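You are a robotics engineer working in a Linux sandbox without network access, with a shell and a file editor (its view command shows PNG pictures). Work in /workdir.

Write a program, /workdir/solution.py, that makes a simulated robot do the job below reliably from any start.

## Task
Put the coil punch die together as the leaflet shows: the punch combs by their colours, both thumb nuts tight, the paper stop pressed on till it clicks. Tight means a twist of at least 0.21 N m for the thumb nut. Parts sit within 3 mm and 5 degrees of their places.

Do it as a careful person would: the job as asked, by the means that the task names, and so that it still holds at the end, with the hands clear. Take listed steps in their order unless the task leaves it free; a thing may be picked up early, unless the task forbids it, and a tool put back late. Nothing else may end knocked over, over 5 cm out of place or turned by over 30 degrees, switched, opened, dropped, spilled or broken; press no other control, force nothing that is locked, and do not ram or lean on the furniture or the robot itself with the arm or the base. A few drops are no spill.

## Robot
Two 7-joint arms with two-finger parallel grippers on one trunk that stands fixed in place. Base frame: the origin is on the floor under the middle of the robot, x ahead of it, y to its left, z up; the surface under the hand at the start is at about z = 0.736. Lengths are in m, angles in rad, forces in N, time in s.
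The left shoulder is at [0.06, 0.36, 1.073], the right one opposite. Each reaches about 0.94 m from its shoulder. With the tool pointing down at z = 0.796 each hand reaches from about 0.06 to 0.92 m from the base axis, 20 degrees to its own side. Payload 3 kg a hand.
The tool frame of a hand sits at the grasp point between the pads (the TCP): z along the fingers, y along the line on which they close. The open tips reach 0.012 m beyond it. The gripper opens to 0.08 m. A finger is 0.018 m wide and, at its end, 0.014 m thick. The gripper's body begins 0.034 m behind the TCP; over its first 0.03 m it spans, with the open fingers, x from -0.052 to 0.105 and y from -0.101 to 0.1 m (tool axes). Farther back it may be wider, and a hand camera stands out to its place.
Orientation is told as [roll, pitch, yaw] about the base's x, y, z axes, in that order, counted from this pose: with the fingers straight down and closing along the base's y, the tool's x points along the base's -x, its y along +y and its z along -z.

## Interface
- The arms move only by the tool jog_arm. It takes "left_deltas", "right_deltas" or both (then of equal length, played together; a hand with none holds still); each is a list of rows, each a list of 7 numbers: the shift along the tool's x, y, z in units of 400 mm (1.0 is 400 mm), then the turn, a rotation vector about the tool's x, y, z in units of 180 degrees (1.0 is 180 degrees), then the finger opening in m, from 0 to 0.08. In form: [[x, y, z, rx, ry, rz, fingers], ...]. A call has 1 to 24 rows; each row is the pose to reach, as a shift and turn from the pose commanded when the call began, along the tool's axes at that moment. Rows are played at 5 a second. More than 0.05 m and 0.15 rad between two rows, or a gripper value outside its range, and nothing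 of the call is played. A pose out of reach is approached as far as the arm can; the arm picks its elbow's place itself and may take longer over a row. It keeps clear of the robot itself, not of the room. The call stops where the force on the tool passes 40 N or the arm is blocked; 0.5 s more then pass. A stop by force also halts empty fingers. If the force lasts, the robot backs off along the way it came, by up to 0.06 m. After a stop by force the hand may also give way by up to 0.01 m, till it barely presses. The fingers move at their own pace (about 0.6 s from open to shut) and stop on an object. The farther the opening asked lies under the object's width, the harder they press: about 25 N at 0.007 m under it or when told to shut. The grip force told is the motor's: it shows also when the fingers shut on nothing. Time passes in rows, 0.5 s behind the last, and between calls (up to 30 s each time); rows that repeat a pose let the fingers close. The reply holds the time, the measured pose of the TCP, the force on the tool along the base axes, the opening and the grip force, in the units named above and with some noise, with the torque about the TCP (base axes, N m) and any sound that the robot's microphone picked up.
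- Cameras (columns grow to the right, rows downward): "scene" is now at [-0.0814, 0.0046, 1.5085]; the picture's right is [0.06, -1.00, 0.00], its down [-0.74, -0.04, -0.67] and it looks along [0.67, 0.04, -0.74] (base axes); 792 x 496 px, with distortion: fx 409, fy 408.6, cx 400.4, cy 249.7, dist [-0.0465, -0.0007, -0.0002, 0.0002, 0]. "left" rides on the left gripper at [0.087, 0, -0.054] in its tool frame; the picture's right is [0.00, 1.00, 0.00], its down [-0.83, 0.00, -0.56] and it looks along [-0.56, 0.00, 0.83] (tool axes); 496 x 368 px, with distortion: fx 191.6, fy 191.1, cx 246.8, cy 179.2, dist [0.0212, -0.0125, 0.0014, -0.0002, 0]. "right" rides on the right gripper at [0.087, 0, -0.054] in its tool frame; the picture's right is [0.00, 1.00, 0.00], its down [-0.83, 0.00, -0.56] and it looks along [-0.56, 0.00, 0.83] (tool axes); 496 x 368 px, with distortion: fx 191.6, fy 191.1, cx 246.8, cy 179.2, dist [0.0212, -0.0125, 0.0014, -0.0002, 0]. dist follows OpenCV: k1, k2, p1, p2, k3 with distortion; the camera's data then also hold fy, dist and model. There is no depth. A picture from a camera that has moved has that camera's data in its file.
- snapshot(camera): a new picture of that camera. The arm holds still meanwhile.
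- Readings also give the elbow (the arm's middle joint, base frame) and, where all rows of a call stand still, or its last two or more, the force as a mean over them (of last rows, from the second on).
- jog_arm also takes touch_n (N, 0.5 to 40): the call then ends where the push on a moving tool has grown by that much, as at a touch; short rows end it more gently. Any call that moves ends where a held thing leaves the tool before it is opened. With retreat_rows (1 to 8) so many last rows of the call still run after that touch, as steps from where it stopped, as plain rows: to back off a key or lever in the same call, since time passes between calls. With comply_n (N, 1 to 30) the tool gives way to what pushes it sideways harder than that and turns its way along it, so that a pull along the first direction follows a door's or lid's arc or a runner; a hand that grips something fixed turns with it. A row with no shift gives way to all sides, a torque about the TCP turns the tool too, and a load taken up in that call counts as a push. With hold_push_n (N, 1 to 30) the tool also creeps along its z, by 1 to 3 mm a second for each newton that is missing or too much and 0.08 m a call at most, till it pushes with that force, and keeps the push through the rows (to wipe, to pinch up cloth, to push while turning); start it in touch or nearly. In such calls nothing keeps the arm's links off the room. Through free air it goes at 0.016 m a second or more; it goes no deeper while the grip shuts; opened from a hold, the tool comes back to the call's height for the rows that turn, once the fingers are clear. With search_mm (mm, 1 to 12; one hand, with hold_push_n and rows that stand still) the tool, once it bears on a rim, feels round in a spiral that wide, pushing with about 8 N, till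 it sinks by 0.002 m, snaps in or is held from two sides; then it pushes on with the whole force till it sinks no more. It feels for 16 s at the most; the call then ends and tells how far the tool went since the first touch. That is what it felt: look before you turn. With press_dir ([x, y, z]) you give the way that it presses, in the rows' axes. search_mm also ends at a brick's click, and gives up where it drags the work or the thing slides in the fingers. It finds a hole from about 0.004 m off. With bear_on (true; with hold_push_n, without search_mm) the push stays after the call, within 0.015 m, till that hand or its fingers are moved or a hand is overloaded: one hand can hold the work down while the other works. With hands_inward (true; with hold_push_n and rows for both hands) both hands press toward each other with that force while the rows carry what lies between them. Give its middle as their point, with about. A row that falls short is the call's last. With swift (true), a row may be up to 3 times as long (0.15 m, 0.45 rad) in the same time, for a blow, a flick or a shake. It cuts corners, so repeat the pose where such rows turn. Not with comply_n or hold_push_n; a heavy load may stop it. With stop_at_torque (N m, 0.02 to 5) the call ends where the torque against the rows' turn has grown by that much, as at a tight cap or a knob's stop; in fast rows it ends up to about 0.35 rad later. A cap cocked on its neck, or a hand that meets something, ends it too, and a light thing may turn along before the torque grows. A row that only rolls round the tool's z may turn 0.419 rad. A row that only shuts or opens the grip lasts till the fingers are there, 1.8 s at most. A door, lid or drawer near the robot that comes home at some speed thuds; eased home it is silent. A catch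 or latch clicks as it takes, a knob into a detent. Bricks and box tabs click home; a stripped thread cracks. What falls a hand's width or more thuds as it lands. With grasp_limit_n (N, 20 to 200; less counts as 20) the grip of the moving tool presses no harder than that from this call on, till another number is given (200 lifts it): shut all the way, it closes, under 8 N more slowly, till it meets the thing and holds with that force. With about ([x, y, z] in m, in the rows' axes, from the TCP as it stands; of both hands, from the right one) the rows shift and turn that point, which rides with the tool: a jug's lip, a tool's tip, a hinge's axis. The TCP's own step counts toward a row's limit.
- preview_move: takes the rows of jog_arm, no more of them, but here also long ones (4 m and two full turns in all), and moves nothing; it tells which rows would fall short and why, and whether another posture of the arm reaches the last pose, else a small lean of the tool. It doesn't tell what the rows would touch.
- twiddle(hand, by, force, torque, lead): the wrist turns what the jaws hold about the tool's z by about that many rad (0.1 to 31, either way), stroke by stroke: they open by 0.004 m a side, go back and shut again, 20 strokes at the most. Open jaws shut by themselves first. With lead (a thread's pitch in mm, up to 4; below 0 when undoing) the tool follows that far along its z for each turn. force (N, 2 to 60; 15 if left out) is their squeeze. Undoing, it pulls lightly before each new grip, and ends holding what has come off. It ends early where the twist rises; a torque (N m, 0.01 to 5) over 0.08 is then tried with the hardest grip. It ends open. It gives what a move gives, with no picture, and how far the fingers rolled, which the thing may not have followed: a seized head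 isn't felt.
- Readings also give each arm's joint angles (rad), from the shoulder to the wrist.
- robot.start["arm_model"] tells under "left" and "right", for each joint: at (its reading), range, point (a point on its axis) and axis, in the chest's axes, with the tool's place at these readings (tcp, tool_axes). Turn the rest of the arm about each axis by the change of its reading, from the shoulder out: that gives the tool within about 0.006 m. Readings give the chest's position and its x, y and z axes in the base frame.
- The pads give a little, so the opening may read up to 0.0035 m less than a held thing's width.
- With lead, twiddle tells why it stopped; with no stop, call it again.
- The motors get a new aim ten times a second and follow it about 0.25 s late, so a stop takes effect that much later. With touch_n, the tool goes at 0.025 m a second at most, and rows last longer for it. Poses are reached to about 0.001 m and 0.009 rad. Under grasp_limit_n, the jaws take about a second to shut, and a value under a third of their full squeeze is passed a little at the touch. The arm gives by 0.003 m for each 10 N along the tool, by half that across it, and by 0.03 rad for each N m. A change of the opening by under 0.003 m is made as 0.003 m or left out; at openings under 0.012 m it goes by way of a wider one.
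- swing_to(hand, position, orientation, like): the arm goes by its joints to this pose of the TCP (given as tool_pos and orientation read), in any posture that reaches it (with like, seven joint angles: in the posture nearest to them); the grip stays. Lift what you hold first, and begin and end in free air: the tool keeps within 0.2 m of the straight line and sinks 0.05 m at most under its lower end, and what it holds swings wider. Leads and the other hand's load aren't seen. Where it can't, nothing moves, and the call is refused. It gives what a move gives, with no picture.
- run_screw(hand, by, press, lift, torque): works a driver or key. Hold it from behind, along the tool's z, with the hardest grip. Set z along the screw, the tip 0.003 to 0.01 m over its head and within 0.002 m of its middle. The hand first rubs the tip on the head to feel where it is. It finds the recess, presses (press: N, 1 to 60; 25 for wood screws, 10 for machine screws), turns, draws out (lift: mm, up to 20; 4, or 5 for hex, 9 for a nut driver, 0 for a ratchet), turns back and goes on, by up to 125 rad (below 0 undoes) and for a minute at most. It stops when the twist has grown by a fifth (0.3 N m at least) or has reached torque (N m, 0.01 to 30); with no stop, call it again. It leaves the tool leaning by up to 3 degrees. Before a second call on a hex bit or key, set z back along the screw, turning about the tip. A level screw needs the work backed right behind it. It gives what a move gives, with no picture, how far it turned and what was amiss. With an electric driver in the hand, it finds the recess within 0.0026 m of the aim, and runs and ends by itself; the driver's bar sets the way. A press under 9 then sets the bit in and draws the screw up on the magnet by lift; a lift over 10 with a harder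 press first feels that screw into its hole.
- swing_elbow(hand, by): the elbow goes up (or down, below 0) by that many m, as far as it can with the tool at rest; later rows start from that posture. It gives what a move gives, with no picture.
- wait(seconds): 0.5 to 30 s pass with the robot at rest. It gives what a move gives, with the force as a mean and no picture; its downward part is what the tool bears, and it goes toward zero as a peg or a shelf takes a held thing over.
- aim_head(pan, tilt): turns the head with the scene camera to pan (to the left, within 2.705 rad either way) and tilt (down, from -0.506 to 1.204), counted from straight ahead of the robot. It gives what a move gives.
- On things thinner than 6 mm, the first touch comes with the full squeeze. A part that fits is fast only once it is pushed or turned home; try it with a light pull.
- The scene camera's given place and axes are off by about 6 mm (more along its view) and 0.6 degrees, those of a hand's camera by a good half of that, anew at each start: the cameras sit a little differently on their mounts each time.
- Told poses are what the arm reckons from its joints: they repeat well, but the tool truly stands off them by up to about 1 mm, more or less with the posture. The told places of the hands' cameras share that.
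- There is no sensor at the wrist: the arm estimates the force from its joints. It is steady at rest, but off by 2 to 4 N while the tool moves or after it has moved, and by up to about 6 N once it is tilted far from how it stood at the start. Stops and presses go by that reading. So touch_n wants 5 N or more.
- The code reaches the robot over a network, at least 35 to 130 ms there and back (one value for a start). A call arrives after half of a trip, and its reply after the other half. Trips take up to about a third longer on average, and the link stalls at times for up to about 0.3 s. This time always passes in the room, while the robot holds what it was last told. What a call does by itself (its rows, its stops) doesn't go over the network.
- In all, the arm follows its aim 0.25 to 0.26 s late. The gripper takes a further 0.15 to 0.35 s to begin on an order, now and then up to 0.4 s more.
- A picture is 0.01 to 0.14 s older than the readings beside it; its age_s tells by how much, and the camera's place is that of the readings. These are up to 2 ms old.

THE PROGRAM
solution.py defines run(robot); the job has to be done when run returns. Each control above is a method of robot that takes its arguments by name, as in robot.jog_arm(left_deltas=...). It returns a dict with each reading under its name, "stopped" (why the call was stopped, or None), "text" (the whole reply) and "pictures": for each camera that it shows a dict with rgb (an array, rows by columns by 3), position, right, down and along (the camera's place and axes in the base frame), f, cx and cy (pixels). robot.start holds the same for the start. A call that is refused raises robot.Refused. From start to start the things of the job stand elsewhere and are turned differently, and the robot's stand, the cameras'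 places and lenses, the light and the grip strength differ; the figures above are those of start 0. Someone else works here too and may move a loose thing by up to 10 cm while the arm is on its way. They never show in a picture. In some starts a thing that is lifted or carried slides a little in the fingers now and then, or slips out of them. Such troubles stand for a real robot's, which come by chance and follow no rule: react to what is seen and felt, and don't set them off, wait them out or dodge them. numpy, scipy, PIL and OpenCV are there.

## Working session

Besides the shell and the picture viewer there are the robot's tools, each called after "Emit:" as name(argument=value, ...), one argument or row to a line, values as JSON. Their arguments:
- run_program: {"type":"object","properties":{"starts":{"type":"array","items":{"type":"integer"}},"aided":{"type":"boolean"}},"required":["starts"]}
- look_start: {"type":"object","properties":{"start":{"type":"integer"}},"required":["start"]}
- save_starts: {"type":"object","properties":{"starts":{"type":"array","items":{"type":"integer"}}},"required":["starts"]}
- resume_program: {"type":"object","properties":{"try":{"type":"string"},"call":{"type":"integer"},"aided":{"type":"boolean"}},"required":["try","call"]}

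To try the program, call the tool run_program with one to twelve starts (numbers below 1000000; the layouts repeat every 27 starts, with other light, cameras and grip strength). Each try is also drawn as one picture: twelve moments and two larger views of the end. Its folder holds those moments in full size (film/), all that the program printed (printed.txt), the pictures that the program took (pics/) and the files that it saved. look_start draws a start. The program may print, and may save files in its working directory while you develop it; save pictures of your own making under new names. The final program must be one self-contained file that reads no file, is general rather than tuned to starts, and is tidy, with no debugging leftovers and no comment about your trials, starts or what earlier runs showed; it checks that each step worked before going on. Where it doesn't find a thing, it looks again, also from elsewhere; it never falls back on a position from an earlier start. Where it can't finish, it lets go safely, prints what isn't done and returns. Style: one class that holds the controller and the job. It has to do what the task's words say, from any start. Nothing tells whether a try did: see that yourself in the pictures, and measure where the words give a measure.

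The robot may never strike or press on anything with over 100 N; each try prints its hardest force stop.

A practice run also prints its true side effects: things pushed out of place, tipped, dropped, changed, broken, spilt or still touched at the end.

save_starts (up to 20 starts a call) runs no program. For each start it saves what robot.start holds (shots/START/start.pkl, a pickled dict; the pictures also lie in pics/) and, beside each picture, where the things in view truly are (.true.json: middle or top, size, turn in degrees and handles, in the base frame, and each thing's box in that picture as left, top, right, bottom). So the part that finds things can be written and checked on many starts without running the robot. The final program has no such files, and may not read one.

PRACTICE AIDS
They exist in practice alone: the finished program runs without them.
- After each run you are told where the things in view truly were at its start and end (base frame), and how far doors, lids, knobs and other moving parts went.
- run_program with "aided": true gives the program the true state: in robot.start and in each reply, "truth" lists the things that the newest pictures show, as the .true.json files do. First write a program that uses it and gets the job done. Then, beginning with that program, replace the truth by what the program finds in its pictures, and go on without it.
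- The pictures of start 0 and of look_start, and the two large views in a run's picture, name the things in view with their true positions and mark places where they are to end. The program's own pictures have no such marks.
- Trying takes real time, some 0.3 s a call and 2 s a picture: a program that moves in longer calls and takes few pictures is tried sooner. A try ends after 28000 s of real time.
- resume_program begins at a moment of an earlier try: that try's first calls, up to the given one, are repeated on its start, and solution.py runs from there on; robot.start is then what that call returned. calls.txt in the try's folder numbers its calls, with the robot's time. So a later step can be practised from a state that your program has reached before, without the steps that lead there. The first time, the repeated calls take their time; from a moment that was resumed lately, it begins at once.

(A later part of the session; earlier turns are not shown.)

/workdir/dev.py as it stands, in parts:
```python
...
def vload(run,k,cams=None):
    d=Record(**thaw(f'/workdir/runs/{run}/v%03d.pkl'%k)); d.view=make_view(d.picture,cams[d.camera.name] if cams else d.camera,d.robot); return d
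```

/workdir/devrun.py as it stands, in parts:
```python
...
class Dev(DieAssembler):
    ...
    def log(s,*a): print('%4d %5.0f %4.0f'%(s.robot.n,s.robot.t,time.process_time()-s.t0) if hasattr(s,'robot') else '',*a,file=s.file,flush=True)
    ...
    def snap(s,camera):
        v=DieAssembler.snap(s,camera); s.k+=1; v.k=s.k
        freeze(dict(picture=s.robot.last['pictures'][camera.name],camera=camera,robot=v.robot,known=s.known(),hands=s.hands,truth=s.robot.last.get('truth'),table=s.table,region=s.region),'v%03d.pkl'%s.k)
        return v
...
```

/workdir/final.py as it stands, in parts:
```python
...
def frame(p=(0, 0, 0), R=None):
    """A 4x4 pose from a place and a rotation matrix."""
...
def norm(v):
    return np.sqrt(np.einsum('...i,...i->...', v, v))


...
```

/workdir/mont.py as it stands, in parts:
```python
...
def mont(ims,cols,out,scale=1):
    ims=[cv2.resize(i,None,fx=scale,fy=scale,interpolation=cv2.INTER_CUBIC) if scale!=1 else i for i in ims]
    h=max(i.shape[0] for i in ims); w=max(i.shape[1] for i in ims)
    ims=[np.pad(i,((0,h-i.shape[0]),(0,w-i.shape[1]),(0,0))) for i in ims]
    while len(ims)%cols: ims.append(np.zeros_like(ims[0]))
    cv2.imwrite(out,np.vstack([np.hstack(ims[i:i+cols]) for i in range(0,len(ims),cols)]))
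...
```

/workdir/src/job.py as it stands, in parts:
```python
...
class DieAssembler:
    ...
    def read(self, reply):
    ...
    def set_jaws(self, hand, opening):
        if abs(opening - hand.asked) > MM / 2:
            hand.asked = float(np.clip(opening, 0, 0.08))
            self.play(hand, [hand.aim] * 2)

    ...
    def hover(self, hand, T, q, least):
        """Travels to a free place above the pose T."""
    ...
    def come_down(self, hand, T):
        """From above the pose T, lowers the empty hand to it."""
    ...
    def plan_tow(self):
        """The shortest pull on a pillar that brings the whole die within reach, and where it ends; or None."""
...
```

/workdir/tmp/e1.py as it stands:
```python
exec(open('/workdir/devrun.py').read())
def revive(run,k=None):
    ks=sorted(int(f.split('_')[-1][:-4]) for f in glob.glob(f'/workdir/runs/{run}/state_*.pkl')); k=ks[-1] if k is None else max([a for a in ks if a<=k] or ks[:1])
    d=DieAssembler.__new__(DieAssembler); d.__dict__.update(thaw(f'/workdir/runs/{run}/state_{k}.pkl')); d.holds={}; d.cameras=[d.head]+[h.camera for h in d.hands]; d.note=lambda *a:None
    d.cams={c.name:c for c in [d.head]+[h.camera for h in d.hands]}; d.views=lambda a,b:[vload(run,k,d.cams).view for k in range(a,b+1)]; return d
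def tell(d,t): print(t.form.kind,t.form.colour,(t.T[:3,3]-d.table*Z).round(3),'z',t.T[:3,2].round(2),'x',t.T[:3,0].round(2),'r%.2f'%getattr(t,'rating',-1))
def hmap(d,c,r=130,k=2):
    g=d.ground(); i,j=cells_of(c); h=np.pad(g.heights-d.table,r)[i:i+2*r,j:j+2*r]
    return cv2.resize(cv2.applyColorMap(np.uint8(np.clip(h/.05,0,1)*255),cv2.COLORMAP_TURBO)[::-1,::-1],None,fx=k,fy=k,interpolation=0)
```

```bash
cd /workdir && ./lg 025_start60 | awk '$1>=90 && $1<=185 || $1>=725 && $1<=870' | cut -c1-190; echo; ./lg 025_start42 | awk '$1>=215 && $1<=262 || $1>=322 && $1<=336' | cut -c1-150
```

```text
 90 159 98 DRAG [-0.103 -0.038 0.] [0.68 -0.059 0.749]
 99 209 98 down [-0. 0.3 0.1] F-0 w40.0 
 121 241 100 found shoe green v20-23 [0.765 -0.047 -0.001] 0.60
 121 241 129 DRAG [-0.075 -0.027 0.] [0.693 -0.054 0.748]
 129 289 129 down [0.2 0. -0.3] F1 w40.0 
 151 320 130 found shoe green v24-27 [0.753 -0.045 -0.001] 0.61
 151 320 154 DRAG [-0.06 0. 0.] [0.694 -0.04 0.749]
 155 353 154 down [-0.3 -0.6 -0.4] F2 w40.0 
 178 387 155 found shoe green v28-31 [0.72 -0.043 -0.001] 0.60
 179 389 156 PLAN pan orange left > seat c1.9/1.9 w26 lean 15>15 drop 0
 182 392 156 pick v32 [-0.1 0.4 -0.1] [-0.8 0.5 0.] 0.77 160.00
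 185 397 156 down [-0. -0.1 -0.1] F-0 w49.7 
 725 1186 237 SLIDE plate 0 [-0.004 0.13 0.] 12.545672836178648
 734 1215 237 pick v126 [0.1 0.4 0.2] [-0.2 0.2 0.] 0.84 177.00
 737 1223 237 down [-0.1 0.2 0.3] F1 w0.0 
 750 1242 238 found plate steel v127-129 [0.934 0.427 0.007] 0.83
 751 1243 258 SLIDE plate 0 [-0.001 0.015 0.] 9.910058429476873
 754 1266 258 pick v130 [0.2 0.1 -0.] [0. 0. -0.] 0.76 181.00
 757 1274 259 down [0.1 -0.1 2.1] F4 w0.0 
 771 1291 259 found plate steel v131-133 [0.935 0.428 0.007] 0.79
 772 1292 280 SLIDE plate 0 [0.007 0.013 0.] 10.105906703677107
 776 1319 280 pick v134 [-0.9 -0.3 0.5] [0.2 1.2 -0.] 0.91 86.50
 779 1327 280 down [0.1 -0.4 1.9] F3 w0.0 
 793 1348 281 found plate steel v135-137 [0.941 0.439 0.007] 0.86
 794 1349 301 SLIDE plate 0 [-0.114 0.062 0.] 9.221837351761728
 798 1375 301 pick v138 [-0. -0. 0.2] [0.2 1.1 0.1] 0.90 64.25
 801 1383 301 down [0.3 -0.3 2.1] F3 w0.0 
 816 1406 302 found plate steel v139-141 [0.838 0.477 0.007] 0.74
 816 1406 302 found plate steel v139-141 [0.838 0.477 0.007] 0.74
 817 1408 302 PLAN plate steel left > seat c0.8/0.8 w36 lean 0>-0 drop 0
 820 1412 302 pick v142 [0.3 0.1 0.8] [-0. 0.3 -0.] 0.88 128.00
 823 1416 302 down [-0.5 0.4 8.] F0 w59.8 STOP
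 824 1418 302 down [-0.4 0.3 8.] F1 w59.8 STOP
 824 1418 302 SETBACK the fingers met something
 838 1433 303 found plate steel v143-145 [0.838 0.477 0.007] 0.78
 839 1434 303 PLAN plate steel left > seat c1.0/1.0 w36 lean 10>10 drop 0
 842 1438 303 pick v146 [-0.4 0.4 0.5] [0.5 -0.3 -0.] 0.91 138.00
 845 1443 303 down [-0.1 -0.3 5.9] F0 w59.8 STOP
 846 1444 303 down [-0.2 -0.3 5.9] F0 w59.8 STOP
 846 1444 303 SETBACK the fingers met something
 859 1460 303 found plate steel v147-149 [0.838 0.478 0.007] 0.73
 860 1461 304 PLAN plate steel left > seat c1.8/1.8 w36 lean -20>-20 drop 0
 863 1465 304 pick v150 [-0.2 0.1 0.5] [-0.2 0.1 -0.2] 0.89 108.00
 866 1470 304 down [-0.2 -0. 2.1] F3 w59.8 

 220 365 85 load v42 [0.1 0.2 -0.] [0.6 -0.2 -0.] r0.49 0.06 0.07 0.49 0.49
 226 372 85 load v43 [-0.1 0.3 -0.3] [0.2 0. -0.1] r0.49 0.12 0.29 0.49 0.31
 226 372 85 die v43 [-0. -0.1 0.] [0. -0. -0.] r0.05 119.25
 226 372 85 SETBACK the die is not where it was
 232 383 86 down [-0.4 -0.3 20.9] F1 w35.6 STOP
 250 408 86 found shoe green v44-47 [0.678 0.155 -0.] 0.43
 322 509 91 found comb blue v59-61 [0.832 -0.026 0.031] 0.60
 322 509 91 found comb blue v59-61 [0.832 -0.026 0.031] 0.60
 323 511 93 PLAN comb red right > seat c0.9/0.9 w16 lean 10>10 drop 0
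 331 527 93 pick v62 [-0. 0.7 0.5] [1.5 0.3 -0.2] 0.68 81.00
 334 532 93 down [-2.2 -0.6 24.] F-1 w40.0 
 335 533 93 down [-2.3 -0.6 23.9] F-1 w40.0 
 335 533 93 SETBACK the fingers met something
```

```bash
cd /workdir && export OMP_NUM_THREADS=1; for r in 025_start42 025_start60 025_start62; do ./lg $r | grep -B1 'die is not' | grep ' die v'; done; python - <<'E'
exec(open('/workdir/tmp/e1.py').read())
D=vload('025_start42',62)
for h in D.hands[1:]: print(h.name,h.q,h.T[:3,3],h.aim[:3,3],h.T[:3,0],norm(h.T[:3,3]-.207*h.T[:3,2]-h.arm.points[1]))
ims=[pic(vload('025_start60',k).view)[::-1,::-1].copy() for k in (142,143)]
ims.append(pic(vload('025_start60',1).view)[20:388,0:496].copy())
mont(ims,3,'/workdir/tmp/a.png')
E
./ov 4 370 $(for r in 025_start42 025_start60 025_start62; do ./lg $r | grep -B1 'die is not' | grep ' die v' | awk -v r=$r '{print r":"substr($5,2)"d"}'; done)
```

```text
 226 372 85 die v43 [-0. -0.1 0.] [0. -0. -0.] r0.05 119.25
 568 883 119 die v103 [0.1 -0. -0.1] [0. 0. -0.] r0.11 273.75
 510 878 197 die v88 [0.1 0.1 -0.1] [-0. 0. -0.] r0.17 291.50
 864 1636 155 die v145 [0.1 -0.1 0.1] [0. 0. 0.] r0.16 186.00
right [ 0.23   1.203  0.031  0.794 -0.124  1.285 -0.518] [ 0.808 -0.19   0.809] [ 0.808 -0.189  0.81 ] [-0.682 -0.713  0.163] 0.7976229067180084
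```

View /workdir/tmp/a.png

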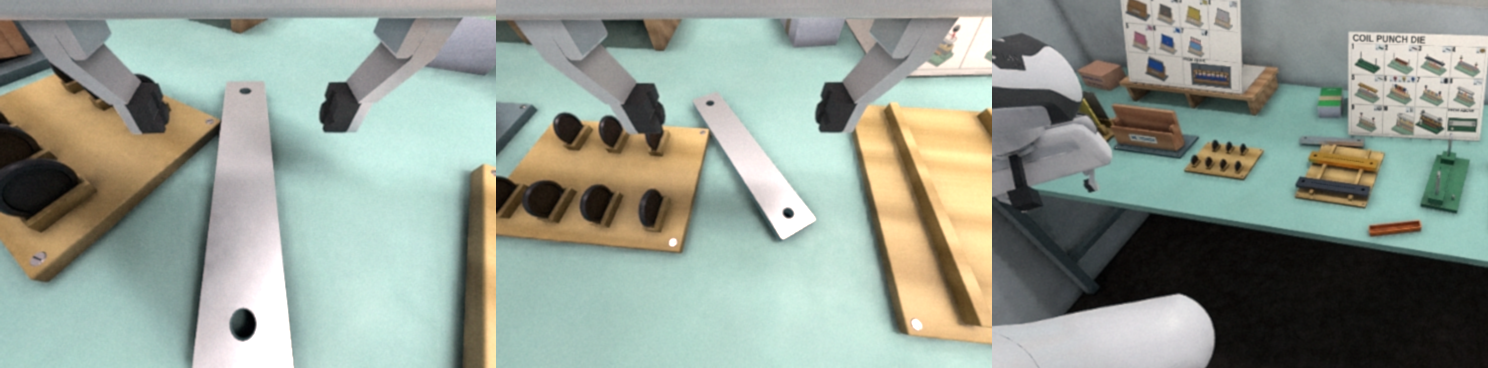

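View /workdir/tmp/m.png

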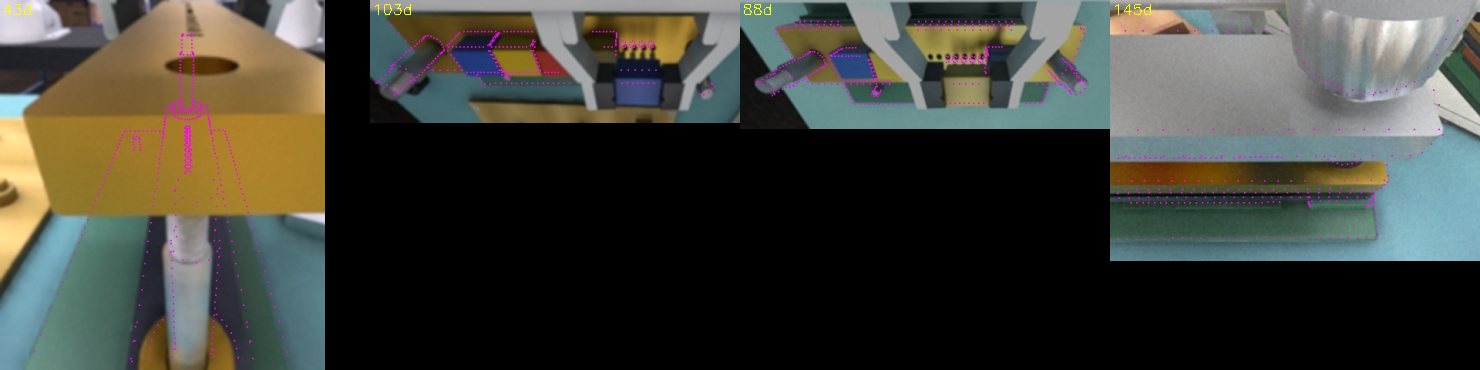

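```bash
cd /workdir && ls runs/025_start60/state_* | sort -t_ -k3 -n | head -2; cat > solution.py <<'E'
exec(open('/workdir/devrun.py').read())
def run(robot):
    s=Dev(robot); plan,end=s.plan_tow(); h=plan.hand
    s.log(h.name,plan.take[:3,3],plan.take[:3,1])
    s.hover(h, plan.take, plan.take_posture, 0.06); s.set_jaws(h,.04); s.come_down(h,plan.take); s.set_jaws(h,0)
    sh=(plan.leave-plan.take)[:3,3]
    for k in range(6):
        s.snap(h.camera); tr=[t for t in s.robot.last['truth'] if t['name']=='die shoe']
        s.log(h.T[:3,3],h.force,h.opening,[(t['centre'],t['yaw'],t['tilt']) for t in tr])
        s.jog(h,frame(sh/8)@h.aim,3*MM,touch_n=30)
E
```

```text
runs/025_start60/state_90.pkl
runs/025_start60/state_179.pkl
```

Emit:
resume_program(
  try="025_start60",
  call=90,
  aided=true,
)

```text
start 60: the program ran to its end; ended at 226 s after 28 calls; force stops 0; side effects: die shoe is still touched; picture: runs/026_start60/film.png
truly, at the start (base frame, m): die shoe middle [0.779, -0.048, 0.805], turned -9.0 degrees; chip pan middle [0.588, 0.077, 0.758], turned 104.0 degrees; die plate middle [0.706, 0.26, 0.776], turned -95.0 degrees; guide plate middle [0.817, 0.254, 0.777], turned -96.0 degrees; top bar middle [0.933, 0.314, 0.76], turned -88.0 degrees; punch comb middle [0.868, -0.183, 0.769], turned 135.0 degrees; punch comb middle [0.833, -0.322, 0.767], turned 177.0 degrees; punch comb middle [0.833, -0.388, 0.767], turned -67.0 degrees; punch comb middle [0.875, -0.373, 0.77], turned 51.0 degrees; punch comb middle [0.758, -0.288, 0.767], turned 73.0 degrees; spacer ring middle [0.736, -0.213, 0.772], turned -95.0 degrees; pillar sleeve middle [0.659, -0.455, 0.76], turned -6.0 degrees; spacer ring middle [0.7, -0.319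, 0.762], turned -78.0 degrees; pillar sleeve middle [0.635, -0.206, 0.769], turned 27.0 degrees; thumb nut middle [0.682, -0.252, 0.768], turned -96.0 degrees; thumb nut middle [0.754, -0.396, 0.768], turned -137.0 degrees
truly, at the end (base frame, m): die shoe middle [0.711, -0.047, 0.805], turned 7.0 degrees; chip pan middle [0.588, 0.077, 0.758], turned 104.0 degrees; die plate middle [0.706, 0.26, 0.776], turned -95.0 degrees; guide plate middle [0.817, 0.254, 0.777], turned -96.0 degrees; top bar middle [0.933, 0.314, 0.76], turned -88.0 degrees; punch comb middle [0.868, -0.183, 0.769], turned 135.0 degrees; punch comb middle [0.833, -0.322, 0.767], turned 177.0 degrees; punch comb middle [0.833, -0.388, 0.767], turned -67.0 degrees; punch comb middle [0.875, -0.373, 0.77], turned 51.0 degrees; punch comb middle [0.758, -0.288, 0.767], turned 73.0 degrees; spacer ring middle [0.736, -0.213, 0.772], turned -95.0 degrees; pillar sleeve middle [0.659, -0.455, 0.76], turned -6.0 degrees; spacer ring middle [0.7, -0.319, 0.762], turned -78.0 degrees; pillar sleeve middle [0.635, -0.206, 0.769], turned 27.0 degrees; thumb nut middle [0.682, -0.252, 0.768], turned -96.0 degrees; thumb nut middle [0.754, -0.396, 0.768], turned -137.0 degrees
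```

```bash
cd /workdir && ./lg 026_start60 | tail -40; wc -l src/*.py
```

```text
 90 159 36 left [0.697 -0.023 0.835] [0.939 0.343 0.]
 99 208 37 down [0.2 0.1 0.1] F0 w40.0 
 102 211 37 [0.697 -0.022 0.835] [2.3 -0.6 0.6] 0.0099 [([0.779, -0.048, 0.805], -9.0, 0)]
 105 214 37 [0.69 -0.023 0.834] [16.2 2.7 0.] 0.0099 [([0.773, -0.047, 0.805], -8.0, 0)]
 108 216 37 [0.678 -0.027 0.834] [16.9 5. 0.4] 0.0099 [([0.761, -0.046, 0.805], -5.0, 0)]
 111 219 37 [0.664 -0.032 0.834] [17.8 4.6 -0.3] 0.0099 [([0.749, -0.046, 0.805], -2.0, 0)]
 114 222 37 [0.652 -0.036 0.833] [15.9 5. 0.1] 0.0099 [([0.737, -0.046, 0.805], 2.0, 0)]
 117 225 37 [0.638 -0.042 0.833] [14.7 4.1 -0.4] 0.0099 [([0.724, -0.047, 0.805], 5.0, 0)]
   348 src/find.py
   167 src/geo.py
   858 src/job.py
   118 src/kin.py
    63 src/parts.py
   359 src/plan.py
   292 src/vis.py
  2205 total
```

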